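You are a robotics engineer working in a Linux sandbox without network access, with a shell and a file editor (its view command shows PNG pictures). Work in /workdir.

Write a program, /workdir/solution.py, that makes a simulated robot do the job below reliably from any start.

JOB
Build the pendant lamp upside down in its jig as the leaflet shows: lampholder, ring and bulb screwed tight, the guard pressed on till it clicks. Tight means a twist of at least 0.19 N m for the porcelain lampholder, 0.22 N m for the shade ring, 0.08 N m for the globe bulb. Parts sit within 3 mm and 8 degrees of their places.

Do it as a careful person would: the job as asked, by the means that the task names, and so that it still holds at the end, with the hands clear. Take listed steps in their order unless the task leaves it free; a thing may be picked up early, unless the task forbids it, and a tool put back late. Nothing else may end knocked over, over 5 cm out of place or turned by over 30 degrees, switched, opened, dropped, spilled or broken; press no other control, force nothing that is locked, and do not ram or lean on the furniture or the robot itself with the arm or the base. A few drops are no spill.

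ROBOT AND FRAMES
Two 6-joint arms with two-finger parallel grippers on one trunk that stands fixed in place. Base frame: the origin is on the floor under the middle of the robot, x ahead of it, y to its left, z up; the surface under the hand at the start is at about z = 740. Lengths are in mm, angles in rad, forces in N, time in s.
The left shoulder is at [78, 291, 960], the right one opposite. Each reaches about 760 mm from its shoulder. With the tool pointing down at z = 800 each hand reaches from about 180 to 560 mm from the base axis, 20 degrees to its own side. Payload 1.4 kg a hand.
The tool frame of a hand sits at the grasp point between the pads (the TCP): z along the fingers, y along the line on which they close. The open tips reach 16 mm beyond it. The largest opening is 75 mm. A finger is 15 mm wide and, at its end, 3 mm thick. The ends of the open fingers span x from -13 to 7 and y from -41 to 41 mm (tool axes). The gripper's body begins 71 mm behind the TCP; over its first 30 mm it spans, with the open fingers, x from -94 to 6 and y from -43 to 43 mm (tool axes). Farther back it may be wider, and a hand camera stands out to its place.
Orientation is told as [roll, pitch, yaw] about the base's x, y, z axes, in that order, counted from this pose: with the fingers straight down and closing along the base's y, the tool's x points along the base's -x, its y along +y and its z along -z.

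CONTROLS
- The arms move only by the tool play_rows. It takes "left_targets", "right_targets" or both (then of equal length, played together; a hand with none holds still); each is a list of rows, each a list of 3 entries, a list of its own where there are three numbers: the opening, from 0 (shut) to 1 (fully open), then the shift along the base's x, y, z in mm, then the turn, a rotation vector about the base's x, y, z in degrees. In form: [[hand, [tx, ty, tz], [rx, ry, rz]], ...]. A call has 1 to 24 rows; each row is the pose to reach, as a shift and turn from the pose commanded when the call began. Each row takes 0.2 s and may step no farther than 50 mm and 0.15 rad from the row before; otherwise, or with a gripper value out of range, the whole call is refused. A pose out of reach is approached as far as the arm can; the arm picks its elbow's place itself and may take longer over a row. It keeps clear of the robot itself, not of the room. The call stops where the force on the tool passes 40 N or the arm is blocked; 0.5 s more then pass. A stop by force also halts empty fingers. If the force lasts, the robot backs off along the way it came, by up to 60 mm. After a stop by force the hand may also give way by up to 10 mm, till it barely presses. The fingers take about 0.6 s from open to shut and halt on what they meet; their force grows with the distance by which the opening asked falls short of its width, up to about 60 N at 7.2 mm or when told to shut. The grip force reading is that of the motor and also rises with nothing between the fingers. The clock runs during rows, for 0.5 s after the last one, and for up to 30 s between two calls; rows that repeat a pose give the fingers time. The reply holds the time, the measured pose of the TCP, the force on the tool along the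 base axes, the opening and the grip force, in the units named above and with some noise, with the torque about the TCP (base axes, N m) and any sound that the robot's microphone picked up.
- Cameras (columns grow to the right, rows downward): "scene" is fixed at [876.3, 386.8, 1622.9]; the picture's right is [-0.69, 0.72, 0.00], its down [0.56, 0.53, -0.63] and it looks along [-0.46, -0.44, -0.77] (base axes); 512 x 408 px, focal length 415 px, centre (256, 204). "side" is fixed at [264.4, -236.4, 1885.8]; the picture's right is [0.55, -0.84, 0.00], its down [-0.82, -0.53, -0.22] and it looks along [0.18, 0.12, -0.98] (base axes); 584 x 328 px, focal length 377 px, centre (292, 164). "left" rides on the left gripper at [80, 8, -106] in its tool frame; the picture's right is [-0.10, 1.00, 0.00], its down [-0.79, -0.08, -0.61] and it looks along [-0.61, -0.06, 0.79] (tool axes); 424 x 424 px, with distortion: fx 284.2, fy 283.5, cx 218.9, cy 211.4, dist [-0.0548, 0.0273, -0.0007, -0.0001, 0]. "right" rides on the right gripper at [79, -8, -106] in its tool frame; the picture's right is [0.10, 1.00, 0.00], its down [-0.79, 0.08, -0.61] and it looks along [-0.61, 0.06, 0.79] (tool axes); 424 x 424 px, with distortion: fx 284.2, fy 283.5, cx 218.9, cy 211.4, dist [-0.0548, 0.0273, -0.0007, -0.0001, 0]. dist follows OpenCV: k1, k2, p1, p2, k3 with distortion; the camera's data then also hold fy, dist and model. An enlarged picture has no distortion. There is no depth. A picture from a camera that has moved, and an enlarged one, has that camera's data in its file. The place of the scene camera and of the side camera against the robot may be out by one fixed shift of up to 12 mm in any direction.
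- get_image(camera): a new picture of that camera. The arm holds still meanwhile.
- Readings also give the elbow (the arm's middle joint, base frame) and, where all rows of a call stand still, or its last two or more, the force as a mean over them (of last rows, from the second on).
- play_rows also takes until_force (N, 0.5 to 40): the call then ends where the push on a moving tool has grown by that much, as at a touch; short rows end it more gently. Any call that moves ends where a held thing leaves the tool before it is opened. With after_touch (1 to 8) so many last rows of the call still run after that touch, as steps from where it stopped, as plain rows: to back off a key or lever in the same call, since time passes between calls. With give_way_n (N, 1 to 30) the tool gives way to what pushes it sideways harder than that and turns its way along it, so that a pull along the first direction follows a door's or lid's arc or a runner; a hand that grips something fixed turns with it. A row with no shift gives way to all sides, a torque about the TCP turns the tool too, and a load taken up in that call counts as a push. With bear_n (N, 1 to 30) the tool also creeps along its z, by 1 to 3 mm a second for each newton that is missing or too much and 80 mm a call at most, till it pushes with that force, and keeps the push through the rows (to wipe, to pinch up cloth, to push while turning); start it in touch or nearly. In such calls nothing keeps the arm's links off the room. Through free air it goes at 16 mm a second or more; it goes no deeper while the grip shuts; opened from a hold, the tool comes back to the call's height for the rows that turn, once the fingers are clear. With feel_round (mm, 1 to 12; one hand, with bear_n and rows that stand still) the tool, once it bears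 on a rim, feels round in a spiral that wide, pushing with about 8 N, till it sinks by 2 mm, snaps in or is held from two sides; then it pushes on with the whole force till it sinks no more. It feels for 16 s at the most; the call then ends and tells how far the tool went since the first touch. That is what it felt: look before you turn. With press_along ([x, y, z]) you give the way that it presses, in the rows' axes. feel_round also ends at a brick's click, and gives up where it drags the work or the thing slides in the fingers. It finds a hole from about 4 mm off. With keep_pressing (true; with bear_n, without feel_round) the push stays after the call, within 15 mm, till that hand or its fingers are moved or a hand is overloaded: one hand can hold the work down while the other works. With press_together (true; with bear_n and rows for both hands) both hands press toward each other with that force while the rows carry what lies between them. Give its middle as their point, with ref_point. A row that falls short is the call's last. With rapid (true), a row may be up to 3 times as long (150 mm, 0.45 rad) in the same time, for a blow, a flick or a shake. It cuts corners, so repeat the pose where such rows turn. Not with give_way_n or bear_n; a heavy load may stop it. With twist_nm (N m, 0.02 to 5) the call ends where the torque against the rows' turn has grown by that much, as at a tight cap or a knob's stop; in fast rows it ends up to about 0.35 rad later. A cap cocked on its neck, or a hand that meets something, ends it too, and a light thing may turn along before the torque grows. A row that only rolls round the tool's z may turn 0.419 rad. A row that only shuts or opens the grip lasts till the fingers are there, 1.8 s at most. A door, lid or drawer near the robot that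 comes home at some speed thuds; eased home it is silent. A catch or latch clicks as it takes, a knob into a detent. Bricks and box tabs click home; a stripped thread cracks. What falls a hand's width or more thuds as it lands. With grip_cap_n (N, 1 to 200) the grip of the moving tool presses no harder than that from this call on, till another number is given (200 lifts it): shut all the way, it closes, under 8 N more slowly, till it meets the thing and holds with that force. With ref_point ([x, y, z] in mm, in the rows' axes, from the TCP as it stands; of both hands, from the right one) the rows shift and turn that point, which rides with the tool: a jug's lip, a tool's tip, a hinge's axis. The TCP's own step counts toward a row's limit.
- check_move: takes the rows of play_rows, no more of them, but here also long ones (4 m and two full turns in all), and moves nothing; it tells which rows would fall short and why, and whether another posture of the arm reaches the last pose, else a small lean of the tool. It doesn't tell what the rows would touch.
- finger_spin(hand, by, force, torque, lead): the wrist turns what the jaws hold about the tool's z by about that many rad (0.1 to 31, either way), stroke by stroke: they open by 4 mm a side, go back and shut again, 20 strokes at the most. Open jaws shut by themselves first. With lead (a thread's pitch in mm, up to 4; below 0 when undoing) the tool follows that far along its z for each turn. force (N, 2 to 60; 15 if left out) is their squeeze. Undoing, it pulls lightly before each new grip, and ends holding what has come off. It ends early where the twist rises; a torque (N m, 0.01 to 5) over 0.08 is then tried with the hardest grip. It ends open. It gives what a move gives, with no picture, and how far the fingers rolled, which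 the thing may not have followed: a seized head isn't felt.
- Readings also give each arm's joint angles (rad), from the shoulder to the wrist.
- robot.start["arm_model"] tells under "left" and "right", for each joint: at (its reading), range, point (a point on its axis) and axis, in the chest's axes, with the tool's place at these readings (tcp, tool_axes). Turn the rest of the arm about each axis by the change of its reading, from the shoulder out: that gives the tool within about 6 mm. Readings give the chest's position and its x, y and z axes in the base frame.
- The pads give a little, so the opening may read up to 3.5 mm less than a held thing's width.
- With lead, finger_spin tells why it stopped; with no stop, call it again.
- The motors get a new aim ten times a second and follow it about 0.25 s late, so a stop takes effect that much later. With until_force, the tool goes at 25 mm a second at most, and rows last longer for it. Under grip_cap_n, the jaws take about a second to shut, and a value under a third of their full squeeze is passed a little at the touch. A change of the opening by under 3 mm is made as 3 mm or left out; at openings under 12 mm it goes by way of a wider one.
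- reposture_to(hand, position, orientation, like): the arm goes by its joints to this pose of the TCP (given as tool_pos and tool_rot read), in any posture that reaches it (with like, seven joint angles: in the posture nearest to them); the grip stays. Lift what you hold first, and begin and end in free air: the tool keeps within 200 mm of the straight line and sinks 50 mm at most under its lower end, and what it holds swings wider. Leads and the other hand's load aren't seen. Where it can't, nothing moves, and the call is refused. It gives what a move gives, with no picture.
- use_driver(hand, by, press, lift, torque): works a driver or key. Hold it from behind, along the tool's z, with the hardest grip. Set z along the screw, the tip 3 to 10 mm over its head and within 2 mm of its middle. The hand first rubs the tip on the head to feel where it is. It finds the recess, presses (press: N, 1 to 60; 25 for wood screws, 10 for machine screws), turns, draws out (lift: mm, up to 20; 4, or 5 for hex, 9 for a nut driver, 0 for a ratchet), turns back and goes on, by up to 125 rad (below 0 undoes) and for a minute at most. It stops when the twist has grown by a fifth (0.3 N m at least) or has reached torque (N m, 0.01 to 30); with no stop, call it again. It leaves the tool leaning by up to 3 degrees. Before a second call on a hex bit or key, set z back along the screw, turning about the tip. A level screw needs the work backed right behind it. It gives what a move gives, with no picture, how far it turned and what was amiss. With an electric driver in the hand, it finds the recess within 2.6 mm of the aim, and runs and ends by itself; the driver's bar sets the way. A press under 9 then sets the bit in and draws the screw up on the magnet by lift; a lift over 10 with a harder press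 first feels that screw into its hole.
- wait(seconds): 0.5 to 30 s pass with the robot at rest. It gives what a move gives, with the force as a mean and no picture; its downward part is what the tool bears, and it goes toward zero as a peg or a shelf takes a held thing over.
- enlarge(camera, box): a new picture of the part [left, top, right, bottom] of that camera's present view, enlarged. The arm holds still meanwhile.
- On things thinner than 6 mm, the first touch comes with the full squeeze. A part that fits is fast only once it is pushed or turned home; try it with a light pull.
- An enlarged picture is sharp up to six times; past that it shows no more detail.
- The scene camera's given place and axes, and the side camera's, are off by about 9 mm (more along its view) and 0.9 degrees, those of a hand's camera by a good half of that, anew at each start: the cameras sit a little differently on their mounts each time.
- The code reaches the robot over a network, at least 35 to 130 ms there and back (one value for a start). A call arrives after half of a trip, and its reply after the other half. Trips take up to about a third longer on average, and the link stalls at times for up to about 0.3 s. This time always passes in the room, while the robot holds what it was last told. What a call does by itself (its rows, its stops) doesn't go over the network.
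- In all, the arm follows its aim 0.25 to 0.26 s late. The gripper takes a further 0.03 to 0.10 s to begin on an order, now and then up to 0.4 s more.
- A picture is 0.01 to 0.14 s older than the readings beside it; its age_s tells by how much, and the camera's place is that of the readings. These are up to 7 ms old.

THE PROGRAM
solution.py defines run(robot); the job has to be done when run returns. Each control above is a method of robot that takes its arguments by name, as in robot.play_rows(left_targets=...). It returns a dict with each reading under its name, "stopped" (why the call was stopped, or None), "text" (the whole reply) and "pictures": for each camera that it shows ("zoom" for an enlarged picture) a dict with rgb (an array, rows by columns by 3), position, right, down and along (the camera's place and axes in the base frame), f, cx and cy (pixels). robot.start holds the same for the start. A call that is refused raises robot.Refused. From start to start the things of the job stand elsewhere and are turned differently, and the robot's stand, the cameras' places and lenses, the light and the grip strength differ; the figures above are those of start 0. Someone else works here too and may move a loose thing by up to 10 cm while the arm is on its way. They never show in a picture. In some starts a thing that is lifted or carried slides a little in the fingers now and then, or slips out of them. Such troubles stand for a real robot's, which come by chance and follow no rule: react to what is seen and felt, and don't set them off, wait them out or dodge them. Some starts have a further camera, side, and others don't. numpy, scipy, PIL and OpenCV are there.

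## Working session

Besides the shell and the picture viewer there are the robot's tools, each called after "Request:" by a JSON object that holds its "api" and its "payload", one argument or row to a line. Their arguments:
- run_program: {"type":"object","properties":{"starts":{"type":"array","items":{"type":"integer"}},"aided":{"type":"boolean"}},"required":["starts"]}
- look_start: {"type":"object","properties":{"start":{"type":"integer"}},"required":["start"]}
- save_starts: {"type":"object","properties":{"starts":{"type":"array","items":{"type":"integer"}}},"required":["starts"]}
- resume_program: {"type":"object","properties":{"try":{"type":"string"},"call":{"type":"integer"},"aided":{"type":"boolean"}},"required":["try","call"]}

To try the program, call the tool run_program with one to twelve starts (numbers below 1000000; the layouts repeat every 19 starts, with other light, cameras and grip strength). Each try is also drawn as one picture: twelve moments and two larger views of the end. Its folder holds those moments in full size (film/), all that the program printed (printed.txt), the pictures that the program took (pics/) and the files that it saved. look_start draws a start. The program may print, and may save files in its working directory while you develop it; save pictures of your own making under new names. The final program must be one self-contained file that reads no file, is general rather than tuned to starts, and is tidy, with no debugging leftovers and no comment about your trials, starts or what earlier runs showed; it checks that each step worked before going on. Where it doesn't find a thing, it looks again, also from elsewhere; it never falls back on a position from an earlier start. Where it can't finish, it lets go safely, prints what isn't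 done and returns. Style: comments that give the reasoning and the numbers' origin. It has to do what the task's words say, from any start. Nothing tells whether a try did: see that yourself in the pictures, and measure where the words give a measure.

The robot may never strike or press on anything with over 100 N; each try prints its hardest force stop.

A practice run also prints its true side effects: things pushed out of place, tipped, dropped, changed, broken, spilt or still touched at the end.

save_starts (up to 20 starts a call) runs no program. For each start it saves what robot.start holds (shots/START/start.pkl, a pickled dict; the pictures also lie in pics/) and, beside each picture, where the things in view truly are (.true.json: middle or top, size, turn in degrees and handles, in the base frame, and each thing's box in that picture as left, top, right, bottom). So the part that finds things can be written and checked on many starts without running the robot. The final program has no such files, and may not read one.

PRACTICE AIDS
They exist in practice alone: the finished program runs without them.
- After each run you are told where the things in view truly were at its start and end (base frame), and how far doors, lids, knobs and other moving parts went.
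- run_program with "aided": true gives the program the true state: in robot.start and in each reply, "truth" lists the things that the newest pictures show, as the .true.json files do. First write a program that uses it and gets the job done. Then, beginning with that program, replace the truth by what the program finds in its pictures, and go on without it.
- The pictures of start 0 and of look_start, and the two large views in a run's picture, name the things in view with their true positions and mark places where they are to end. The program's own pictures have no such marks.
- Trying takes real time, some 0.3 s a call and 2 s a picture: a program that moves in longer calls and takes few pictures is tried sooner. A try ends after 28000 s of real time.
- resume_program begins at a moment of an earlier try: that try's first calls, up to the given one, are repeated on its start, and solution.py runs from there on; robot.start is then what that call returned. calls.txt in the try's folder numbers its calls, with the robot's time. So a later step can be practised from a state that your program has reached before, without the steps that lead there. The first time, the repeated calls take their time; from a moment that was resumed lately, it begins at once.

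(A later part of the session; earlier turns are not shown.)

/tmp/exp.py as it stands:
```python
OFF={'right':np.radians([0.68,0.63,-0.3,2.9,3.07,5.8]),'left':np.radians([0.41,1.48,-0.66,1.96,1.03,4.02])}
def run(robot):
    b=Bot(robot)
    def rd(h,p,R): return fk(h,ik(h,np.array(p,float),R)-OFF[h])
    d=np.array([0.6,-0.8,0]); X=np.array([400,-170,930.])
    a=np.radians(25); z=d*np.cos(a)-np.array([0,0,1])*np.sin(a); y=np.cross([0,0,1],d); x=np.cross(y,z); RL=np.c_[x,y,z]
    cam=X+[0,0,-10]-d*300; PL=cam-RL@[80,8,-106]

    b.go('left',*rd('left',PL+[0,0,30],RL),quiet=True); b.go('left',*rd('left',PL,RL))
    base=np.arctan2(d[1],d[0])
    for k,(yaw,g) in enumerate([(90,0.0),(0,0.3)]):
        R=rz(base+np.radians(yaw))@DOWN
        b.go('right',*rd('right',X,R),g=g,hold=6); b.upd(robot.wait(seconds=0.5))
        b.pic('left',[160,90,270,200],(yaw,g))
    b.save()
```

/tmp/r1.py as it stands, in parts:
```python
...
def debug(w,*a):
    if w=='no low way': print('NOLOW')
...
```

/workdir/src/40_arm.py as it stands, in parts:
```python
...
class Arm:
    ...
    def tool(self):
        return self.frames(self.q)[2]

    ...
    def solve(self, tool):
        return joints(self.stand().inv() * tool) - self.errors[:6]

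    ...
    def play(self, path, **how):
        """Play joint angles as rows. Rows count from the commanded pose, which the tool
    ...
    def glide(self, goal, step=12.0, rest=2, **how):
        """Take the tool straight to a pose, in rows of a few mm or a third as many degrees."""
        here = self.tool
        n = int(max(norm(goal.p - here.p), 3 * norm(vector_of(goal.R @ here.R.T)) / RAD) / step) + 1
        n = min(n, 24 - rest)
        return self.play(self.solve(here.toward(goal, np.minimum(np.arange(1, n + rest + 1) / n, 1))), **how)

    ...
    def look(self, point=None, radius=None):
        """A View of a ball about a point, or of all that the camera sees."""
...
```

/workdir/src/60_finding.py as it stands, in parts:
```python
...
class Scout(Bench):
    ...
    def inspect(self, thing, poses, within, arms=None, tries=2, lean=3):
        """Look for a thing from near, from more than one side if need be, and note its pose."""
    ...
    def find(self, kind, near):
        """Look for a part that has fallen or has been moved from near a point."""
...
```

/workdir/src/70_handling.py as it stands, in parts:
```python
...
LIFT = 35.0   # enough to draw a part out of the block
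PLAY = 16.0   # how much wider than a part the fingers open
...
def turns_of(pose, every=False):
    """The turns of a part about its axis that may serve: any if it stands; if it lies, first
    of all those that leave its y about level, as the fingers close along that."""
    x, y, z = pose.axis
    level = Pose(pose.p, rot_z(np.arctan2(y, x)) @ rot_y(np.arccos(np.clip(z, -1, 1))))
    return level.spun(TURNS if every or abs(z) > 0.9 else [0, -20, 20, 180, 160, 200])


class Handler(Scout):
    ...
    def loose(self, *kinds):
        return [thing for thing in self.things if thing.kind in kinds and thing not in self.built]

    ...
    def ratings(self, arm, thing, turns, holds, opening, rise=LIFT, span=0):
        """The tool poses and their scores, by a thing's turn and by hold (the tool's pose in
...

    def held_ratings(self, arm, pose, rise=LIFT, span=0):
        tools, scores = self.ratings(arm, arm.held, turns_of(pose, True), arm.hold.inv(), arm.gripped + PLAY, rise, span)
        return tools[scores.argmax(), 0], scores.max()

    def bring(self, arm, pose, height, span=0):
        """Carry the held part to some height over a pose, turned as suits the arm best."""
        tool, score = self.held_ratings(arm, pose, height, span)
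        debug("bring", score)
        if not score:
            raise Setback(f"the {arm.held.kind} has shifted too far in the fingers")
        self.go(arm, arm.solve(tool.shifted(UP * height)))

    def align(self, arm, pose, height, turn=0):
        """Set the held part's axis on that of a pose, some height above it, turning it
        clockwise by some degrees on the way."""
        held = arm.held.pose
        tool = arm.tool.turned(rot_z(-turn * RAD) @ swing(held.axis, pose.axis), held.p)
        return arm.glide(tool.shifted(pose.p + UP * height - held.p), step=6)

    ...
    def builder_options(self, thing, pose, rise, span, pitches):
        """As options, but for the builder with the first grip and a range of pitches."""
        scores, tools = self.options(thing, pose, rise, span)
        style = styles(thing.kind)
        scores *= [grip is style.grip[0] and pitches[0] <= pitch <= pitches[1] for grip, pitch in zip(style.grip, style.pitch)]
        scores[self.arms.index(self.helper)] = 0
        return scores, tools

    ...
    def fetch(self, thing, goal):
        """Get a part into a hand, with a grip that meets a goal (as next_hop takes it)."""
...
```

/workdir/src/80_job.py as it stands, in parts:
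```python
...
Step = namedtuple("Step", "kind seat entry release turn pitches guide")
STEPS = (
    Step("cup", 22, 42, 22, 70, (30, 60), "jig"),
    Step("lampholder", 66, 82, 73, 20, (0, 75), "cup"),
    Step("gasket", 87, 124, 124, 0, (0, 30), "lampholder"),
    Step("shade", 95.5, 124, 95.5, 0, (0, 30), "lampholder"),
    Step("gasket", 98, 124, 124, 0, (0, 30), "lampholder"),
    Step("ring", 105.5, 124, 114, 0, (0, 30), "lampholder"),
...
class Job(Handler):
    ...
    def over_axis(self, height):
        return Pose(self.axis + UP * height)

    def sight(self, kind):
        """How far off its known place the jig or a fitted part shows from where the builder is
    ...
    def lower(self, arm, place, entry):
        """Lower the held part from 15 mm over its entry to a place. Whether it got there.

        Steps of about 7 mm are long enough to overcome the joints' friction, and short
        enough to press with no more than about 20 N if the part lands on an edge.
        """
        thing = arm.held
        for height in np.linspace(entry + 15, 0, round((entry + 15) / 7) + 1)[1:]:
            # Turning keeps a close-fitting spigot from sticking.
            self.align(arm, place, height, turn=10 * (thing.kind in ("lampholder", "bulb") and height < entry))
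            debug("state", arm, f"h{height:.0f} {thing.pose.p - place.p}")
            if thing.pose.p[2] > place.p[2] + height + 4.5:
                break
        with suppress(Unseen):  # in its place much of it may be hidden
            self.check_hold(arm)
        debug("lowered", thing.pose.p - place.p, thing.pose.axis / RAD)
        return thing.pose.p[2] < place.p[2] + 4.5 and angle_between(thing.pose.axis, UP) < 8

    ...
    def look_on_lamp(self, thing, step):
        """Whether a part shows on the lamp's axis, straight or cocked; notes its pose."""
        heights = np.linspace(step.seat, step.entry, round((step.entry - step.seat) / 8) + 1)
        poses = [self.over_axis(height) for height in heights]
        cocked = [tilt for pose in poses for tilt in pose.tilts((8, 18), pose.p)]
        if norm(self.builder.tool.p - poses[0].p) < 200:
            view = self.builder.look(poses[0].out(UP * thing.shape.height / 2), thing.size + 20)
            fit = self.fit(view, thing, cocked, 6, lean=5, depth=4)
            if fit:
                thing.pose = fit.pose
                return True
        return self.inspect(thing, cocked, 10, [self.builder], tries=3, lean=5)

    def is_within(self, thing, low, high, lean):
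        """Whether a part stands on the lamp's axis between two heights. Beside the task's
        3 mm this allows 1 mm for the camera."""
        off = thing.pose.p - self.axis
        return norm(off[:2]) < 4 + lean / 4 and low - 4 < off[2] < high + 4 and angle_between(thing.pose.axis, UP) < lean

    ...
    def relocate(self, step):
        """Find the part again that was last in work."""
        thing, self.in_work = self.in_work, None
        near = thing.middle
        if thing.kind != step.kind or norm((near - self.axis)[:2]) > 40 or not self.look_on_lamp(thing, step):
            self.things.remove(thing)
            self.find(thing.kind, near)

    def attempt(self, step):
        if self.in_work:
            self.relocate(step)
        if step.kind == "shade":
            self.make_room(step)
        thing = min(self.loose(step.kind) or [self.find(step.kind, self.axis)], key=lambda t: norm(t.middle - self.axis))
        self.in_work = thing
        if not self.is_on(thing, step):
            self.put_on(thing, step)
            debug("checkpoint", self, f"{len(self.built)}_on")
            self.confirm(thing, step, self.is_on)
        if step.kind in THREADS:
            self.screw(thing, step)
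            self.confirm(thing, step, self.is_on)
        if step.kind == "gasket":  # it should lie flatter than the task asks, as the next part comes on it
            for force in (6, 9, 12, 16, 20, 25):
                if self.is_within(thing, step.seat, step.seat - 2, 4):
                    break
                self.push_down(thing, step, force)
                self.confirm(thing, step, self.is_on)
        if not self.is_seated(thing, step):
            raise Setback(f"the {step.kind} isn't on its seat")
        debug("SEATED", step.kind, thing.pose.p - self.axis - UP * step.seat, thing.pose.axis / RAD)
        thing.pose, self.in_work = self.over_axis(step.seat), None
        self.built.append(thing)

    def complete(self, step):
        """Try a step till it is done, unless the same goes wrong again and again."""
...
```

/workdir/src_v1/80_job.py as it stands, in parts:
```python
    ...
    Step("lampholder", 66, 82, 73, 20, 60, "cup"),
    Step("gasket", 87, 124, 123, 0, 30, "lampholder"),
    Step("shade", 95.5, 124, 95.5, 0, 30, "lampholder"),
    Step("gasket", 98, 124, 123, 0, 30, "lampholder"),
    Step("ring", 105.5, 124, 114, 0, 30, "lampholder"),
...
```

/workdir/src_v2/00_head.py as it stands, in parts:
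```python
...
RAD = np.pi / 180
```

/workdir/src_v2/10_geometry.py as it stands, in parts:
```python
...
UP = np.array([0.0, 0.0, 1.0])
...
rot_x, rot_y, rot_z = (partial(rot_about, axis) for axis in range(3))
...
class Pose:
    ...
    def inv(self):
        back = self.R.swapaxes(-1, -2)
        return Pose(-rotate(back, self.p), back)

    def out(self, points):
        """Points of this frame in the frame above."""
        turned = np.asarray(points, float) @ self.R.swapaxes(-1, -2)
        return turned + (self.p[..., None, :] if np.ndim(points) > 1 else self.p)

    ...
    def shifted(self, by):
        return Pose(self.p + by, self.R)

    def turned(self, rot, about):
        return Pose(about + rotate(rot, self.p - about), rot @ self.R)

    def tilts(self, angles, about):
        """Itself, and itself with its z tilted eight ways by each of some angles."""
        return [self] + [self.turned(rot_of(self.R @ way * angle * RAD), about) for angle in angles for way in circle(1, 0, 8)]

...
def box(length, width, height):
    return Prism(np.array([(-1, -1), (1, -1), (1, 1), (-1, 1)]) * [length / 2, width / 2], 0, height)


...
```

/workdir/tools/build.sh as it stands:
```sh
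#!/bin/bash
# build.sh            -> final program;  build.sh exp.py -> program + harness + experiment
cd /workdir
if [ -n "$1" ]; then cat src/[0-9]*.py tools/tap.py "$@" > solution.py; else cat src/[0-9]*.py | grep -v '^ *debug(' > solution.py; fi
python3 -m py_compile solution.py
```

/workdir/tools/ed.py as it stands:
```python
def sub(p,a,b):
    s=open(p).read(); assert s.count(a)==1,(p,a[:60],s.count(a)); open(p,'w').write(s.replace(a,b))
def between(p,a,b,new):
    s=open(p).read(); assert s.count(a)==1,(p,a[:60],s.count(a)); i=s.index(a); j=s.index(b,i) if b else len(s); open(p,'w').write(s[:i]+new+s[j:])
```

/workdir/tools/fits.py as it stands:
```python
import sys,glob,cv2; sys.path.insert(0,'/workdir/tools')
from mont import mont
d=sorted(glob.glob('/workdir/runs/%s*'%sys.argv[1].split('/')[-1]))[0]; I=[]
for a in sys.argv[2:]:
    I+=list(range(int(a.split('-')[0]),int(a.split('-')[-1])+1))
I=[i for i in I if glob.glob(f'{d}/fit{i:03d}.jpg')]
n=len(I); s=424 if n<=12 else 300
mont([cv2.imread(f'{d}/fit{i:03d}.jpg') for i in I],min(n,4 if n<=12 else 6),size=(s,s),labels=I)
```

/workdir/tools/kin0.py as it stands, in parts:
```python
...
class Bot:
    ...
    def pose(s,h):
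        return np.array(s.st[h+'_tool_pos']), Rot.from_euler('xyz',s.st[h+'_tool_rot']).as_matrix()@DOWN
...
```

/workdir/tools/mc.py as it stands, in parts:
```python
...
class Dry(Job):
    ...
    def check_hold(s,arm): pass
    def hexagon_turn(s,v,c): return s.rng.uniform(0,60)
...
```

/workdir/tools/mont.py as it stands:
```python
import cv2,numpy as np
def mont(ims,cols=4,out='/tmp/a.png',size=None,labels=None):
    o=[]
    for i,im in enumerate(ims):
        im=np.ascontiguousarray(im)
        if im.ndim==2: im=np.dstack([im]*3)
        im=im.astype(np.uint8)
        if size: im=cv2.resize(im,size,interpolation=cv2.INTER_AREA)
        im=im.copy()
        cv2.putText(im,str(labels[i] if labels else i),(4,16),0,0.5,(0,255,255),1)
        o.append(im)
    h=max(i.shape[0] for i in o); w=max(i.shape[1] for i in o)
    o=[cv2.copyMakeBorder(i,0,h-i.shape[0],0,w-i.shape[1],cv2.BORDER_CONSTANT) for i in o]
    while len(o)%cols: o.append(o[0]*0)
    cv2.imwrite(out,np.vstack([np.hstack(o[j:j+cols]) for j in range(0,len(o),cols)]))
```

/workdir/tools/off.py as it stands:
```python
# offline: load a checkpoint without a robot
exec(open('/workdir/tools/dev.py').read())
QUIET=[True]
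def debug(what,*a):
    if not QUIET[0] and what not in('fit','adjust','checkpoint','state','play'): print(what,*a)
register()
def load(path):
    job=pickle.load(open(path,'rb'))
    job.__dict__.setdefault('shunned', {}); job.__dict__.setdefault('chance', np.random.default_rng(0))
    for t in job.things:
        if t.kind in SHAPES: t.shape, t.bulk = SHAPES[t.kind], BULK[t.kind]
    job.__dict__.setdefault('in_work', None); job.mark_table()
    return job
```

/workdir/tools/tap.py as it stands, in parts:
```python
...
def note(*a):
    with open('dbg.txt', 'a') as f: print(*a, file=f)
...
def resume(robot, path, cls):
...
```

```bash
cd /workdir; for r in runs/032* runs/034* runs/035* runs/036*; do echo "== $r $(sed -n '/^hop cup/,/SEATED cup/p' $r/dbg.txt | grep '^hop cup.*None\|^h14\|^h7\|sight jig\|SEATED' | sed 's/ t [0-9.]* tool.* F \(\[[^]]*\]\).*/ \1/; s/ pick.*//; s/hop cup//; s/  */ /g' | tr '\n' '|' | cut -c1-330)"; done
```

```text
== runs/032_start0  right 0 40 1.06 None|sight jig [-0. 0.9 -0.2]|SEATED cup [0.4 3.2 0.1] [-0.1 0.2 57.3]|
== runs/032_start1  right 0 20 1.86 None|sight jig [-0.2 -0.6 0.3]|SEATED cup [0.4 2.5 0.8] [-0. 0.3 57.3]|
== runs/032_start2 
== runs/032_start3  right 0 60 1.09 None|sight jig [-1. -1.3 -0.1]| right 0 30 1.02 None|sight jig [ 0.4 -1.7 0.2]|SEATED cup [0.1 0.9 0.2] [ 0. 0.1 57.3]|
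== runs/032_start4  right 0 20 1.0 None|sight jig [-0. 1.5 0.3]|SEATED cup [0.2 2.1 0.4] [-0. 0.1 57.3]|
== runs/032_start5  right 0 30 1.02 None|sight jig [ 0.6 -1.3 -0.4]|SEATED cup [ 1.1 0.7 -0.2] [-0.1 0.1 57.3]|
== runs/032_start6  right 0 30 1.02 None|sight jig [-0.2 1.2 -0. ]|SEATED cup [-0.4 0.6 0.3] [-0.1 0. 57.3]|
== runs/032_start7  right 0 20 1.0 None|sight jig [0.8 0.6 0.7]|SEATED cup [ 0.6 -0.7 0. ] [ 0.1 0.2 57.3]|
== runs/034_start0  right 0 40|sight jig [-0.5 2.6 0.4]|h14 [-0.7 0.5 14.2] [ 0.8 -0.1 0.2]|h7 [ 0.3 -0.8 6.7] [ 0.1 0.2 -0.3]|SEATED cup [-0.2 2.3 -0.2] [-0.1 0.2 57.3]|
== runs/034_start1  right 0 20|sight jig [-0. 1.9 0.6]|h14 [ 0.2 -0.1 16.2] [-4.6 -0.7 0.5]|h7 [-0.6 -1.6 13.7] [ 2.3 -0.4 13.5]|sight jig [-0.1 1.9 0.4]|h14 [ 0.2 -0.1 15.7] [1.7 0. 4.1]|h7 [-0.3 -0.3 13.8] [-5.3 -1.3 12.4]|sight jig [0.1 1.9 0.6]|h14 [-0.6 -0.3 14.4] [-0.2 0.3 -0.6]|h7 [-0.5 0.1 8.5] [ 0.1 -0.5 0.5]|SEATED cup [0.1 1.1 0.8] [-0.
== runs/034_start2  right 0 50|sight jig [ 2. 1.9 -0.5]|h14 [-0.1 -0.2 13.9] [-0.8 0.6 1.7]|h7 [-0.1 0.7 7. ] [ 0.6 -1.4 0.6]|SEATED cup [ 2.5 2.5 -0.3] [-0.1 0.1 57.3]|
== runs/034_start5  right 0 20|sight jig [ 0.7 0.6 -0.2]|h14 [-0.3 -0.2 14.2] [ 1. -0.1 0. ]|h7 [-0.9 -0.2 6.5] [ 1.5 -0.7 -0.7]|SEATED cup [ 0.5 0.4 -0.1] [-0. 0.1 57.3]|
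== runs/034_start6  right 0 20| right 0 30|sight jig [-0.9 1.9 0. ]|h14 [-1.1 -0.8 14.1] [ 1.6 0.5 -0.1]|h7 [-0.5 -0.6 6.5] [-3.1 -0.6 -0.3]|SEATED cup [-1.1 2.4 0.5] [-0.1 -0. 57.3]|
== runs/034_start7  right 0 20|sight jig [-0.3 0.2 0.6]|h14 [-0.3 -0.2 14.5] [-0.9 -0.2 -0.5]|h7 [-0.7 0.5 6.1] [ 0. -0.3 -1.3]|SEATED cup [ 0.7 -0.7 0.3] [ 0. 0.1 57.3]|
== runs/035_start10  right 0 30| right 0 40|sight jig [-0.1 2.2 0.2]|h14 [-0.5 -1.3 14.3] [-0.2 -0.5 0.3]|h7 [-0.2 -0.9 6.7] [ 0. -1.1 -0.2]|SEATED cup [-0. 2. 0.1] [-0.2 0. 57.3]|
== runs/035_start11  right 0 30| right 0 30|
== runs/035_start8  right 0 40| right 0 30|
== runs/035_start9  right 0 40| right 0 50|sight jig [-0.9 1.7 0.4]|h14 [-0.2 -0.5 14.9] [-2.8 -0.5 4. ]|h7 [-0.2 -0.7 6. ] [-0.2 -0.3 0.2]|SEATED cup [-0.4 2.1 0.5] [ 0. 0.1 57.3]|
== runs/036_start41  right 0 60|sight jig [-1.2 1.4 0.3]|h14 [ 0.1 -0.3 15.5] [-3.1 -0.7 3.7]|h7 [ 6.8 -2.3 15.3] [-9. -0.2 9.4]|sight jig [-1.7 1.1 0.5]|h14 [ 0.2 -0.7 15.4] [-3.9 0.3 3.3]|h7 [ 5.4 -2.9 15.1] [-9.6 0.2 7.9]| right 0 60|sight jig [-1.2 2.3 -0. ]|h14 [ 0.4 -0.4 15.4] [-1. -0.7 1.7]|h7 [-0.5 -0. 6.1] [-0.2 -0.3 0.1]|SEATED cup [-0.9 
== runs/036_start42  right 0 30|sight jig [-0.5 1.3 0.8]|h14 [-0.5 -0.4 13.4] [-3.6 -0.5 -0.1]|h7 [ 0.2 -0.4 7.5] [ 0. -0.8 -0.2]|SEATED cup [-0.6 1.6 0.8] [ 0.1 0.1 57.3]|
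== runs/036_start46  right 0 40|sight jig [0.7 1.4 0.7]|h14 [ 0.4 -0.7 14.6] [ 0.1 -0.1 0.3]|h7 [-0. -1.2 6.3] [0.1 0.4 0.4]|SEATED cup [0.7 1.9 0.4] [ 0.1 0. 57.3]|
== runs/036_start47  right 0 40|sight jig [-0.7 0.6 0.4]|h14 [ 0.1 0.1 15.3] [-2.9 -0.2 5.8]|h7 [ 0. -1.5 12.9] [-12.9 -0.3 18.9]|sight jig [-0.9 1.5 0.4]|h14 [-0.1 -1.1 15.9] [0.2 0. 1.1]|h7 [-0.7 0.3 6.7] [-2.3 -0.1 0.1]|SEATED cup [-0.2 1.9 0.1] [ 0. 0.2 57.3]|
== runs/036_start48  right 0 30|sight jig [0.3 0.8 0.6]|h14 [ 0.1 -0.2 15.2] [-0.9 -0.3 2.1]|h7 [-0.2 -0.5 6. ] [-2.1 0.4 -0.1]|SEATED cup [0.7 1.7 0.3] [-0.1 0. 57.3]|
== runs/036_start49  right 0 30|sight jig [0.4 1.4 1.5]|h14 [-0.1 0.4 13.9] [-0.2 -0.3 0.3]|h7 [-0.6 -1.2 5.7] [ 3. 0.6 -0.8]|SEATED cup [0.3 2.3 1.3] [-0.1 -0. 57.3]|
```

```bash
cd /workdir; python3 tools/fits.py 036_start41 33-36 38-41 58-61
```

```text
(no output)
```

View /tmp/a.png

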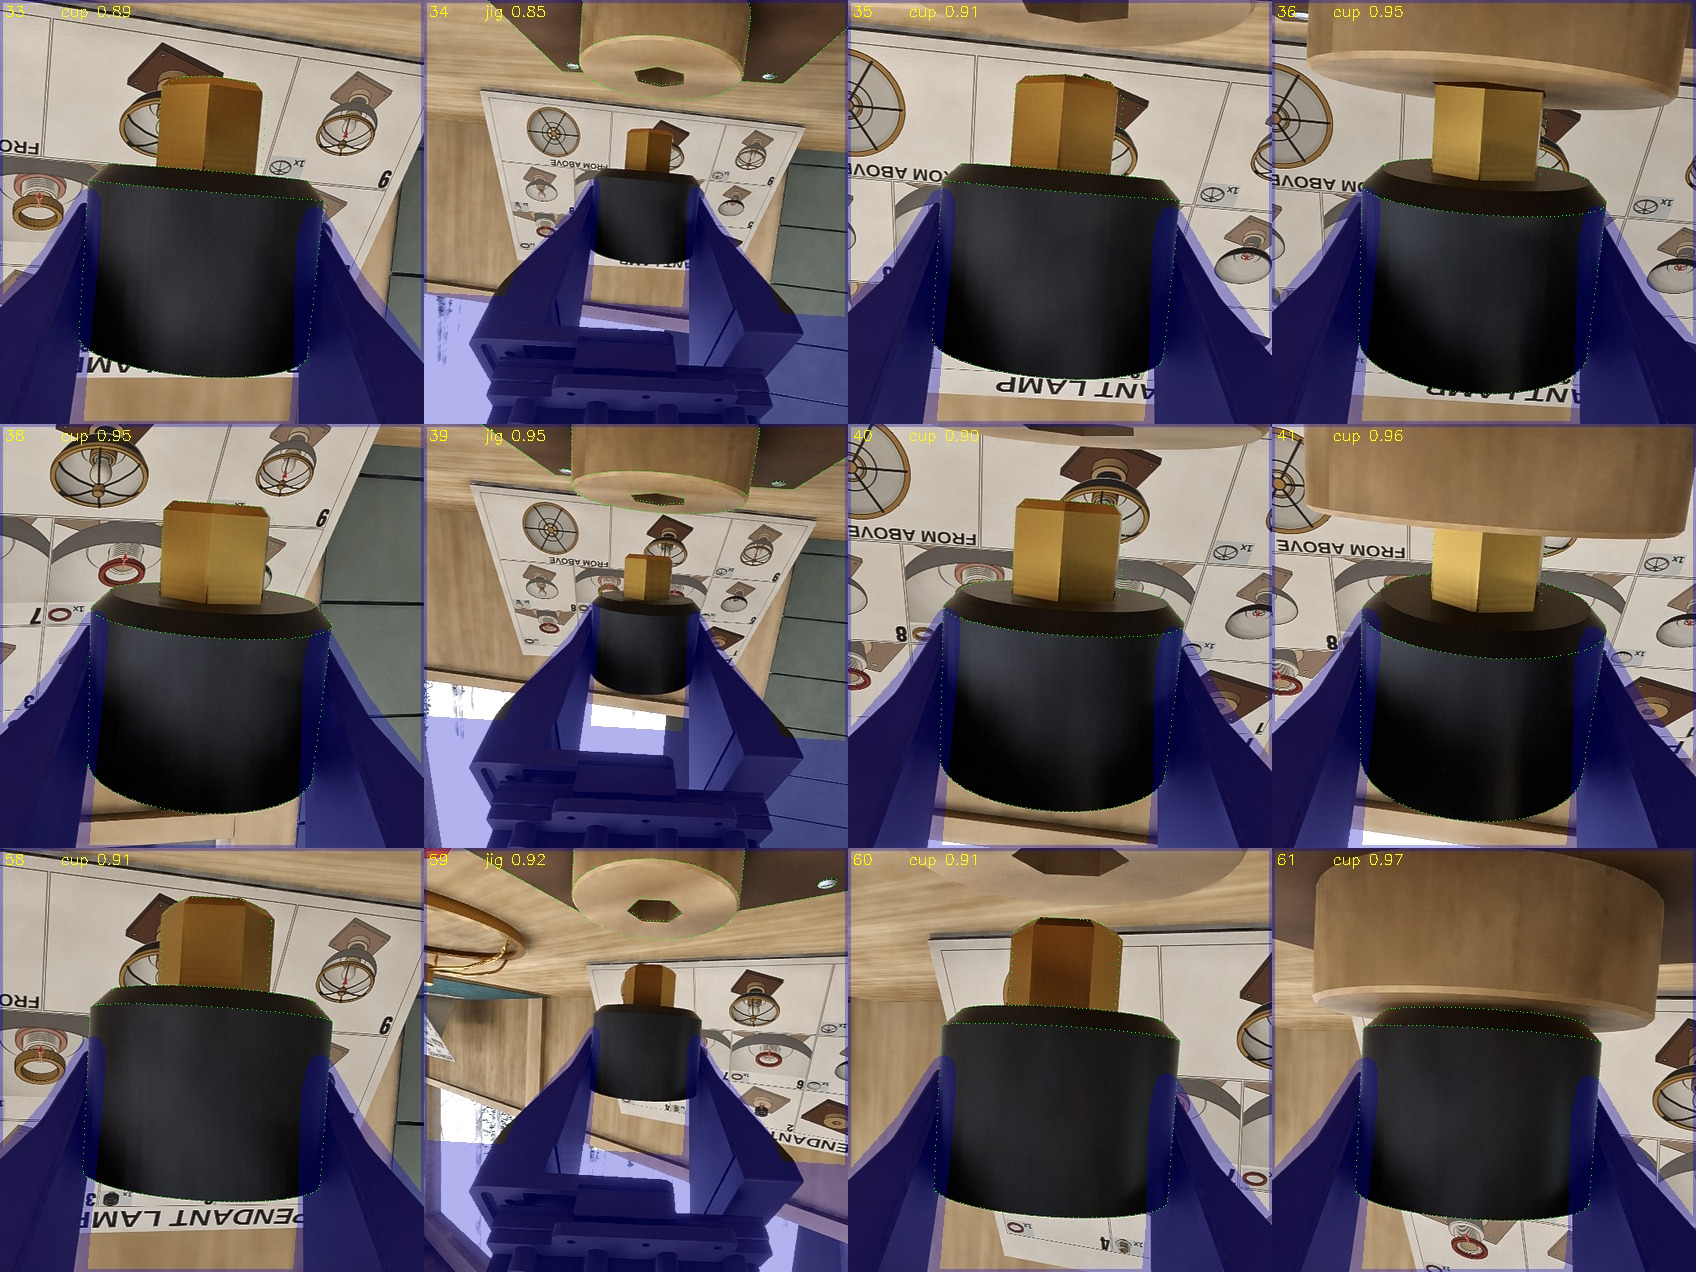

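```bash
cd /workdir; cat > /tmp/e.py <<'EOF'
exec(open('/workdir/tools/ed.py').read())
H='src/70_handling.py'; J='src/80_job.py'
sub(H,'''    def held_ratings(self, arm, pose, rise=LIFT, span=0):
        tools, scores = self.ratings(arm, arm.held, turns_of(pose, True), arm.hold.inv(), arm.gripped + PLAY, rise, span)
        return tools[scores.argmax(), 0], scores.max()
''','''    def held_ratings(self, arm, pose, rise=LIFT, span=0):
        """The best tool pose for leaving the held part at a pose, and its score. If the part has
        slid up the fingers they would touch down first, so it may be left a little higher."""
        self.things.remove(arm.held)  # the fingers are on it already
        for extra in (0, 4, 10):
            turns = turns_of(pose.shifted(UP * extra), True)
            tools, scores = self.ratings(arm, arm.held, turns, arm.hold.inv(), arm.gripped + PLAY, rise, span)
            if scores.max() > 0.2:
                break
        self.things.append(arm.held)
        return tools[scores.argmax(), 0], scores.max()
''')
sub(J,'''            debug("state", arm, f"h{height:.0f} {thing.pose.p - place.p}")
            if thing.pose.p[2] > place.p[2] + height + 4.5:
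                break
''','''            wriggles = thing.kind == "cup" and height < entry
            if wriggles:
                angles = 7 * RAD * np.sin(np.minimum(np.arange(1, 23), 20) * np.pi / 5)
                arm.play(arm.solve(arm.tool.turned(rot_z(angles), place.p)))
            debug("state", arm, f"h{height:.0f} {thing.pose.p - place.p}")
            if thing.pose.p[2] > place.p[2] + height + (2 if wriggles else 4.5):
                break
''')
sub(J,'Step("cup", 22, 42, 22,','Step("cup", 22, 39, 22,')
sub(J,'Step("gasket", 87, 124, 124,','Step("gasket", 87, 124, 123,')
sub(J,'Step("gasket", 98, 124, 124,','Step("gasket", 98, 124, 123,')
between(J,'''        cocked = [tilt for pose in poses for tilt in pose.tilts((8, 18), pose.p)]''','''    def is_within''','''        leaning, cocked = ([tilt for pose in poses for tilt in pose.tilts(angles, pose.p)] for angles in ((8, 18), (8, 18, 30, 42, 55)))
        if norm(self.builder.tool.p - poses[0].p) < 200:
            view = self.builder.look(poses[0].out(UP * thing.shape.height / 2), thing.size + 20)
            fit = self.fit(view, thing, leaning, 6, lean=5, depth=4) or self.fit(view, thing, cocked, 10, lean=8)
            if fit:
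                thing.pose = fit.pose
                return True
        return self.inspect(thing, cocked, 10, [self.builder], tries=3, lean=8)

''')
between(J,'''        thing, self.in_work = self.in_work, None
''','''    def attempt''','''        thing, near = self.in_work, self.in_work.middle
        if thing.kind != step.kind or norm((near - self.axis)[:2]) > 40 or not self.look_on_lamp(thing, step):
            self.things.remove(thing)
            try:
                self.find(thing.kind, near)
            except Setback:  # keep its last place in mind for the next search
                self.things.append(thing)
                raise
        self.in_work = None

''')
EOF
python3 /tmp/e.py; cat exp/e13.py; ls runs/036_start41; head -3 runs/036_start41/calls.txt | cut -c1-200; grep CHECKPOINT runs/036_start41/dbg.txt
```

```text
def lower(job, arm, pose, heights):
    for h in heights:
        job.align(arm, pose, h); state(arm, f'h{h} {arm.held.pose.p - pose.p} {arm.held.pose.axis / RAD}')
@guarded
def run(robot, box):
    job, tap = resume(robot, '/workdir/runs/029_start19/state_bulb_turned.pkl', Handler); box.append(tap)
    np.set_printoptions(precision=1)
    arm = job.builder; shade = job.all_of('shade')[0]; bulb = job.all_of('bulb')[0]; guard = job.all_of('guard')[0]
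    bulb.pose = Pose([505.5, -223, 841])
    arm.set_jaws(69); arm.glide(backed_off(arm.tool, HOVER), step=8)
    job.inspect(shade, [shade.pose], 10, [arm]); note(shade.pose.p, shade.pose.axis / RAD)
    seat = Pose(shade.pose.out(UP * (75 - 8.2)))
    note(job.options(guard, seat, 45)[0], job.options(guard, guard.pose)[0])
    job.fetch(guard, seat, 45)
    job.bring(arm, seat, 45); job.refit(arm, shade); seat = Pose(shade.pose.out(UP * (75 - 8.2)))
    lower(job, arm, seat, (32, 24)); job.check_hold(arm); checkpoint(job, 'guard_above'); lower(job, arm, seat, (16, 8)); snap(arm, guard.middle, 130, 'h8')
    for f in (3, 8, 14, 20, 28):
        arm.glide(arm.tool, rest=6, bear_n=f, press_along=[0, 0, -1]); state(arm, f'f{f} {arm.held.pose.p - seat.p} {arm.held.pose.axis / RAD}')
    snap(arm, guard.middle, 130, 'pressed')
    job.let_go(arm); job.refit(arm, guard)
    checkpoint(job, 'guard_on')
calls.txt
dbg.txt
film
film.png
fit001.jpg
fit002.jpg
fit003.jpg
fit004.jpg
fit005.jpg
fit006.jpg
fit007.jpg
fit008.jpg
fit009.jpg
fit010.jpg
fit011.jpg
fit012.jpg
fit013.jpg
fit014.jpg
fit015.jpg
fit016.jpg
fit017.jpg
fit018.jpg
fit019.jpg
fit020.jpg
fit021.jpg
fit022.jpg
fit023.jpg
fit024.jpg
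fit025.jpg
fit026.jpg
fit027.jpg
fit028.jpg
fit029.jpg
fit030.jpg
fit031.jpg
fit032.jpg
fit033.jpg
fit034.jpg
fit035.jpg
fit036.jpg
fit037.jpg
fit038.jpg
fit039.jpg
fit040.jpg
fit041.jpg
fit042.jpg
fit043.jpg
fit044.jpg
fit045.jpg
fit046.jpg
fit047.jpg
fit048.jpg
fit049.jpg
fit050.jpg
fit051.jpg
fit052.jpg
fit053.jpg
fit054.jpg
fit055.jpg
fit056.jpg
fit057.jpg
fit058.jpg
fit059.jpg
fit060.jpg
fit061.jpg
fit062.jpg
fit063.jpg
fit064.jpg
fit065.jpg
fit066.jpg
fit067.jpg
fit068.jpg
fit069.jpg
fit070.jpg
fit071.jpg
fit072.jpg
fit073.jpg
fit074.jpg
fit075.jpg
fit076.jpg
fit077.jpg
fit078.jpg
fit079.jpg
fit080.jpg
fit081.jpg
fit082.jpg
fit083.jpg
fit084.jpg
fit085.jpg
fit086.jpg
fit087.jpg
fit088.jpg
fit089.jpg
fit090.jpg
fit091.jpg
fit092.jpg
fit093.jpg
fit094.jpg
fit095.jpg
fit096.jpg
fit097.jpg
fit098.jpg
fit099.jpg
fit100.jpg
fit101.jpg
fit102.jpg
fit103.jpg
fit104.jpg
fit105.jpg
fit106.jpg
fit107.jpg
fit108.jpg
fit109.jpg
fit110.jpg
fit111.jpg
fit112.jpg
fit113.jpg
fit114.jpg
fit115.jpg
fit116.jpg
fit117.jpg
fit118.jpg
fit119.jpg
fit120.jpg
fit121.jpg
fit122.jpg
fit123.jpg
fit124.jpg
fit125.jpg
fit126.jpg
fit127.jpg
fit128.jpg
fit129.jpg
fit130.jpg
fit131.jpg
fit132.jpg
fit133.jpg
fit134.jpg
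fits.pkl
log.pkl
pics
printed.txt
solution.py
state_0_built.pkl
state_0_on.pkl
state_1_built.pkl
state_1_on.pkl
state_2_built.pkl
state_2_on.pkl
state_3_built.pkl
state_3_on.pkl
state_4_built.pkl
state_4_on.pkl
1 3.4 s play_rows
2 6.5 s play_rows
3 9.8 s play_rows
CHECKPOINT 0_built after call 116
CHECKPOINT 0_on after call 221
CHECKPOINT 1_built after call 222
CHECKPOINT 1_on after call 245
CHECKPOINT 2_built after call 315
CHECKPOINT 2_on after call 336
CHECKPOINT 3_built after call 337
CHECKPOINT 3_on after call 363
CHECKPOINT 4_built after call 364
CHECKPOINT 4_on after call 401
```

```bash
cd /workdir; cat > exp/r1.py <<'EOF'
@guarded
def run(robot, box):
    job, tap = resume(robot, '/workdir/runs/036_start41/state_4_on.pkl', Job); box.append(tap)
    np.set_printoptions(precision=1)
    job.complete(STEPS[4])
EOF
tools/build.sh exp/r1.py
```

```text
(no output)
```

Request:
{"api": "resume_program", "payload": {
  "try": "runs/036_start41",
  "call": 401
}}

```text
start 41: the program ran to its end; ended at 974 s after 27 calls; force stops 0; side effects: none; picture: runs/037_start41/film.png
truly, at the start (base frame, mm): socket cup middle [406.0, -269.0, 767.0], turned 9.0 degrees; shade gasket middle [490.0, -384.0, 744.0], turned 46.0 degrees; dome shade middle [652.0, 38.0, 777.0], turned -85.0 degrees; shade gasket middle [382.0, -182.0, 744.0], turned -74.0 degrees; porcelain lampholder middle [465.0, 210.0, 769.0], turned -125.0 degrees; shade ring middle [383.0, -561.0, 747.0], turned -110.0 degrees; globe bulb middle [541.0, -125.0, 759.0], turned 83.0 degrees; wire guard middle [564.0, -568.0, 771.0], turned -1.0 degrees; parts block middle [405.0, -20.0, 755.0], turned -90.0 degrees
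truly, at the end (base frame, mm): socket cup middle [560.0, -270.0, 792.0], turned 84.0 degrees; shade gasket middle [560.0, -270.0, 831.0], turned 38.0 degrees; dome shade middle [561.0, -271.0, 873.0], turned -43.0 degrees; shade gasket middle [561.0, -270.0, 842.0], turned -72.0 degrees; porcelain lampholder middle [560.0, -270.0, 835.0], turned 149.0 degrees; shade ring middle [383.0, -561.0, 747.0], turned -110.0 degrees; globe bulb middle [541.0, -125.0, 759.0], turned 83.0 degrees; wire guard middle [564.0, -568.0, 771.0], turned -1.0 degrees; lamp leaflet middle [879.0, -314.0, 873.0], turned -101.0 degrees; parts block middle [405.0, -20.0, 755.0], turned -90.0 degrees; oak floor sample middle [400.0, 770.0, 748.0], turned -98.0 degrees
```

```bash
cd /workdir; cut -c1-150 runs/037_start41/dbg.txt
cat > exp/r2.py <<'EOF'
@guarded
def run(robot, box):
    job, tap = resume(robot, '/workdir/runs/036_start41/state_0_built.pkl', Job); box.append(tap)
    np.set_printoptions(precision=1)
    step = STEPS[0]; thing = job.loose('cup')[0]
    arm, place, entry = job.builder, job.over_axis(step.release), step.entry - step.release
    approach = place.shifted(2 * UP), entry + LIFT, step.turn
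    job.fetch(thing, job.builder_options(thing, *approach, step.pitches)[0])
    for dx, dy, tw in [(0,0,0),(0,0,0),(0,0,6),(0,0,-6),(0,0,10),(0,0,-10),(1.5,0,0),(-1.5,0,0),(0,1.5,0),(0,-1.5,0),(2.5,0,3),(-2.5,0,-3),(0,2.5,-3),(0,-2.5,3)]:
        job.bring(arm, *approach)
        view = job.check_hold(arm)
        job.align(arm, place, entry + 24, job.hexagon_turn(view, thing) + tw)
        aimed = place.shifted(job.sight('jig') + [dx, dy, 0])
        job.align(arm, aimed, entry + 15)
        job.check_hold(arm)
        note('TRIAL', dx, dy, tw, job.lower(arm, aimed, entry))
        arm.glide(arm.tool.shifted(UP * (place.p[2] + entry + LIFT - thing.pose.p[2])), step=8)
        job.check_hold(arm)
EOF
tools/build.sh exp/r2.py
```

```text
fit#1 right gasket 0.46 153 [ 553.1 -272.9  840.1] [ 2.4 13.3 55.7]
fit#2 right gasket 0.59 350 [ 547.7 -269.9  861.9] [ 3.9 36.7 43.9]
fit#3 right gasket 0.71 314 [ 544.4 -274.   862.7] [ 7.8 39.  41.3]
fit#4 right gasket 0.97 446 [ 549.7 -273.2  857. ] [ 9.1 37.5 42.4]
hop gasket right 0 30 pick 0.30 cost 1.82 None
fit#5 right gasket 0.98 396 [ 548.5 -271.8  856.6] [ 9.  37.7 42.2]
fit#6 right gasket 0.97 360 [ 548.7 -272.7  856.2] [ 9.  37.7 42.2]
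grip gasket 5.7 13.6
fit#7 right gasket 0.97 314 [ 550.5 -272.4  891.7] [11.1 36.7 42.6]
hold gasket [-0.6 -1.2 -0. ] [ 2.  -1.  57.3]
bring 0.6816435561094926
fit#8 right gasket 0.99 352 [ 546.  -278.6  897.7] [ 0.8  1.5 57.3]
hold gasket [1.  0.7 2.4] [ 0.5  1.5 57.3]
fit#9 right lampholder 0.83 109 [ 548.1 -278.6  807. ] [-0.8 -0.  57.3]
sight lampholder [ 0.  -0.5  1. ]
fit#10 right gasket 1.0 356 [ 547.9 -278.6  882. ] [-0.2  0.1 57.3]
hold gasket [-0.   0.1  0.3] [ 0.   0.  57.3]
h8 [ 0.5 -0.2  6.5] t 967.7 tool [ 542.7 -302.9  889.6] part [ 547.8 -278.9  870.5] F [-3.8  0.5 -0.2] Fm [-1.6  0.3  0.8] M [-0.1 -0.1  0. ] w 5.5 11
h0 [-0.4 -0.1 -0.5] t 969.1 tool [ 541.9 -302.8  882.7] part [ 546.9 -278.8  863.5] F [-3.3 -0.7 -0.4] Fm [-3.2  0.5  0.7] M [-0.  0.  0.] w 5.5 11.8 
fit#11 right gasket 1.0 160 [ 543.8 -280.4  864.5] [-0.7 -1.1 57.3]
hold gasket [ 2.6 -1.9 -2.3] [-0.9 -1.1 57.3]
lowered [-3.5 -1.7  0.6] [-0.7 -1.1 57.3]
CHECKPOINT 4_on after call 427
fit#12 right gasket 0.99 202 [ 548.5 -278.5  838.4] [-0.3  0.  57.3]
on lamp gasket True [ 1.2 -0.3  0.4] [-0.3  0.  57.3]
SEATED gasket [ 1.2 -0.3  0.4] [-0.3  0.  57.3]
```

Request:
{"api": "resume_program", "payload": {
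  "try": "runs/036_start41",
  "call": 116
}}

```text
start 41: the program ran to its end; ended at 730 s after 239 calls; force stops 0; side effects: lamp cup is still touched; picture: runs/038_start41/film.png
truly, at the start (base frame, mm): socket cup middle [406.0, -269.0, 767.0], turned 9.0 degrees; shade gasket middle [490.0, -384.0, 744.0], turned 46.0 degrees; dome shade middle [652.0, 38.0, 777.0], turned -85.0 degrees; shade gasket middle [382.0, -182.0, 744.0], turned -74.0 degrees; porcelain lampholder middle [465.0, 210.0, 769.0], turned -125.0 degrees; shade ring middle [383.0, -561.0, 747.0], turned -110.0 degrees; globe bulb middle [541.0, -125.0, 759.0], turned 83.0 degrees; wire guard middle [564.0, -568.0, 771.0], turned -1.0 degrees; parts block middle [405.0, -20.0, 755.0], turned -90.0 degrees
truly, at the end (base frame, mm): socket cup middle [557.0, -270.0, 839.0], turned 88.0 degrees; shade gasket middle [490.0, -384.0, 744.0], turned 46.0 degrees; dome shade middle [652.0, 38.0, 777.0], turned -85.0 degrees; shade gasket middle [382.0, -182.0, 744.0], turned -74.0 degrees; porcelain lampholder middle [465.0, 210.0, 769.0], turned -125.0 degrees; shade ring middle [383.0, -561.0, 747.0], turned -110.0 degrees; globe bulb middle [541.0, -125.0, 759.0], turned 83.0 degrees; wire guard middle [564.0, -568.0, 771.0], turned -1.0 degrees; lamp leaflet middle [878.0, -314.0, 873.0], turned -101.0 degrees; parts block middle [405.0, -20.0, 755.0], turned -90.0 degrees; oak floor sample middle [400.0, 770.0, 748.0], turned -98.0 degrees
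```

```bash
cd /workdir; grep '^h[0-9]\|TRIAL\|^hold' runs/038_start41/dbg.txt | sed 's/ t [0-9.]* tool.* F \(\[[^]]*\]\).* M \(\[[^]]*\]\).*/ \1 \2/; s/  */ /g' | awk '/^hold/{h=$0; next} /^h26|^h19/{next} /TRIAL/{print s " " $0 " " h; s=""; next} {s=s " " $0}' | cut -c1-260; tail -3 runs/038_start41/dbg.txt | cut -c1-200; cat tools/recs.py
```

```text
 h13 [ 1. -0.5 12.3] [ 2.4 0.3 -4.4] [ 0. -0. -0.1] h6 [ 0.4 -0.4 6.5] [ 2.6 0.7 -2.9] [-0. 0. -0.] h0 [ 0. -0.1 1.1] [ 4. -0.2 -2.8] [-0. 0. 0.] TRIAL 0 0 0 True hold cup [ 0.2 -0.2 -0.8] [-0. -0.1 57.3]
 h13 [ 1.3 -0.8 13.6] [ 2.9 0.9 -2. ] [ 0. -0. -0.1] h6 [-0.6 -0.1 5.5] [ 4.3 0.9 -3. ] [ 0. 0. -0.] h0 [ 0. -0.3 -0.3] [ 2.1 0.3 -2.2] [ 0. -0. -0.1] TRIAL 0 0 0 True hold cup [-0.4 -0.4 -0.3] [-0. -0. 57.3]
 h13 [ 1. -0.9 12.2] [ 4.6 0.6 -2.7] [-0. 0. -0.1] h6 [ 0.8 -0.5 7.6] [ 1.2 0.4 -3.3] [-0. -0.1 -0.1] h0 [ 0.8 -0.3 1.2] [ 3.1 0.5 -3.5] [-0.1 -0. -0.1] TRIAL 0 0 6 True hold cup [ 0.8 0.3 -1.7] [ 0.4 -0.4 57.3]
 h13 [ 1.1 -1.1 12.4] [ 2.8 0.1 -1.8] [-0. 0. -0.] h6 [ 0.9 -0.5 7.4] [ 3.9 0.9 -3. ] [-0. -0. -0.1] h0 [ 0.6 -0.2 0.6] [ 0.2 -0.3 -1.5] [ 0. -0.1 -0.1] TRIAL 0 0 -6 True hold cup [ 0.2 0.2 -1.3] [ 0.1 0.6 57.3]
 h13 [ 1.1 -3. 15.8] [-2.1 1.4 2.3] [-0. 0.2 -0.1] TRIAL 0 0 10 False hold cup [ 0.1 0. -0.2] [ 1.8 0.1 57.3]
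 h13 [ 3.1 -1. 13.9] [ 2.7 1.1 -2.9] [-0. -0. -0.] h6 [2.1 0.2 8.4] [ 3.9 0.2 -2.6] [ 0. -0.1 -0.1] h0 [1.7 0. 1.8] [ 3.5 1.3 -4.5] [-0. -0.2 -0. ] TRIAL 0 0 -10 True hold cup [ 0.8 0.4 -2.8] [ 0.2 0.5 57.3]
 h13 [ 0.7 -1.4 13.1] [ 5.4 0.9 -3.9] [ 0. 0.1 -0.1] h6 [-1.1 -0.4 5.2] [-0.1 0. -2.7] [-0. -0.1 -0. ] h0 [-0.3 -0.8 0.1] [-0.1 0.4 -3.9] [-0. -0.1 -0.1] TRIAL 1.5 0 0 True hold cup [ 0.3 0.1 -0.7] [-0.2 -0.1 57.3]
 h13 [ 0.9 -0.3 12.4] [ 3.3 0. -1.5] [-0. 0. -0.] h6 [ 1. -0.2 7.2] [ 3. 0.3 -3.4] [-0. -0. -0.] h0 [0.7 0. 1.1] [ 2.5 0.4 -2.8] [ 0. 0. -0.1] TRIAL -1.5 0 0 True hold cup [ 0.1 -0.3 0.1] [-0. -0. 57.3]
 h13 [ 0.8 -2. 13.2] [ 2.4 0.5 -2.7] [ 0. -0. -0.] h6 [-0.4 -1.1 5.3] [ 0.7 -0.1 -3.1] [-0. -0.1 -0.1] h0 [-0.8 -0.4 0. ] [ 1.7 0.6 -3.1] [-0. -0. -0.1] TRIAL 0 1.5 0 True hold cup [ 0. 0.3 -0.1] [-0.4 -0.1 57.3]
 h13 [-0.3 0.4 11.2] [ 1.6 0.8 -1.3] [ 0. 0.1 -0. ] h6 [-0.5 -0.1 6.1] [ 1.9 -0.5 -1.6] [-0. 0. -0.] h0 [-0. 0.4 0.2] [ 3. 0.2 -3.2] [-0. 0.1 -0. ] TRIAL 0 -1.5 0 True hold cup [-0.3 -0.6 -0.3] [-0.6 0.1 57.3]
 h13 [ 1.7 -1.4 13.6] [-1.4 -0.3 -2. ] [-0. -0.1 -0. ] h6 [-1.6 -0.9 5. ] [ 4.7 1.3 -3.8] [ 0. 0.1 -0. ] h0 [-1.1 -1.2 -0.2] [ 0.8 -0.1 -1.3] [-0.1 0.1 -0.1] TRIAL 2.5 0 3 True hold cup [ 0.1 0.2 -1.1] [-0.3 -0.3 57.3]
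 h13 [ 3. 0.1 14. ] [ 2.3 0.9 -2.2] [ 0. -0. -0.] h6 [2.6 0.1 8.9] [ 2.2 0.9 -2.7] [-0. -0.1 -0.1] TRIAL -2.5 0 -3 False hold cup [-0. -0.3 -1. ] [ 0.2 0.6 57.3]
 h13 [ 1.8 -2.3 14.6] [ 4. 0.4 -3.6] [-0.1 -0.1 -0.1] h6 [-0.2 -0.9 5.9] [ 2.8 -0.7 -2.1] [-0. -0. -0.1] h0 [-0.2 -0.6 -0.5] [ 0.8 -0.1 -1.8] [-0. 0. -0.1] TRIAL 0 2.5 -3 True hold cup [-0.2 -0.1 -0.7] [-0.4 -0. 57.3]
 h13 [ 3.2 0.1 15.5] [ 0.9 0.8 -6.4] [-0. -0.2 -0. ] TRIAL 0 -2.5 3 False hold cup [-1. 0.4 -2. ] [-0.3 -0.6 57.3]
TRIAL 0 -2.5 3 False
fit#73 right cup 0.78 169 [ 545.7 -278.4  811.1] [-0.8 -0.8 57.3]
hold cup [-0.6 -0.3 -0.2] [-0.5 -0.1 57.3]
exec(open('/workdir/tools/off.py').read())
import re
class A: pass
def view_of(rec):
    n,kind,rgb,f,centre,cam,free,pose,sup=rec
    a=A(); a.camera=lambda q:Pose(*cam)
    v=View({'rgb':rgb,'f':f,'cx':centre[0]+.5,'cy':centre[1]+.5},a,None); v.free=free
    return v,Pose(*pose)
def recs(run):
    try: return {r[0]:r for r in pickle.load(open(f'/workdir/runs/{run}/fits.pkl','rb'))}
    except Exception: return {}
RUNS=[r.split('/')[-1] for r in sorted(glob.glob('/workdir/runs/03[23]_*'))]
```

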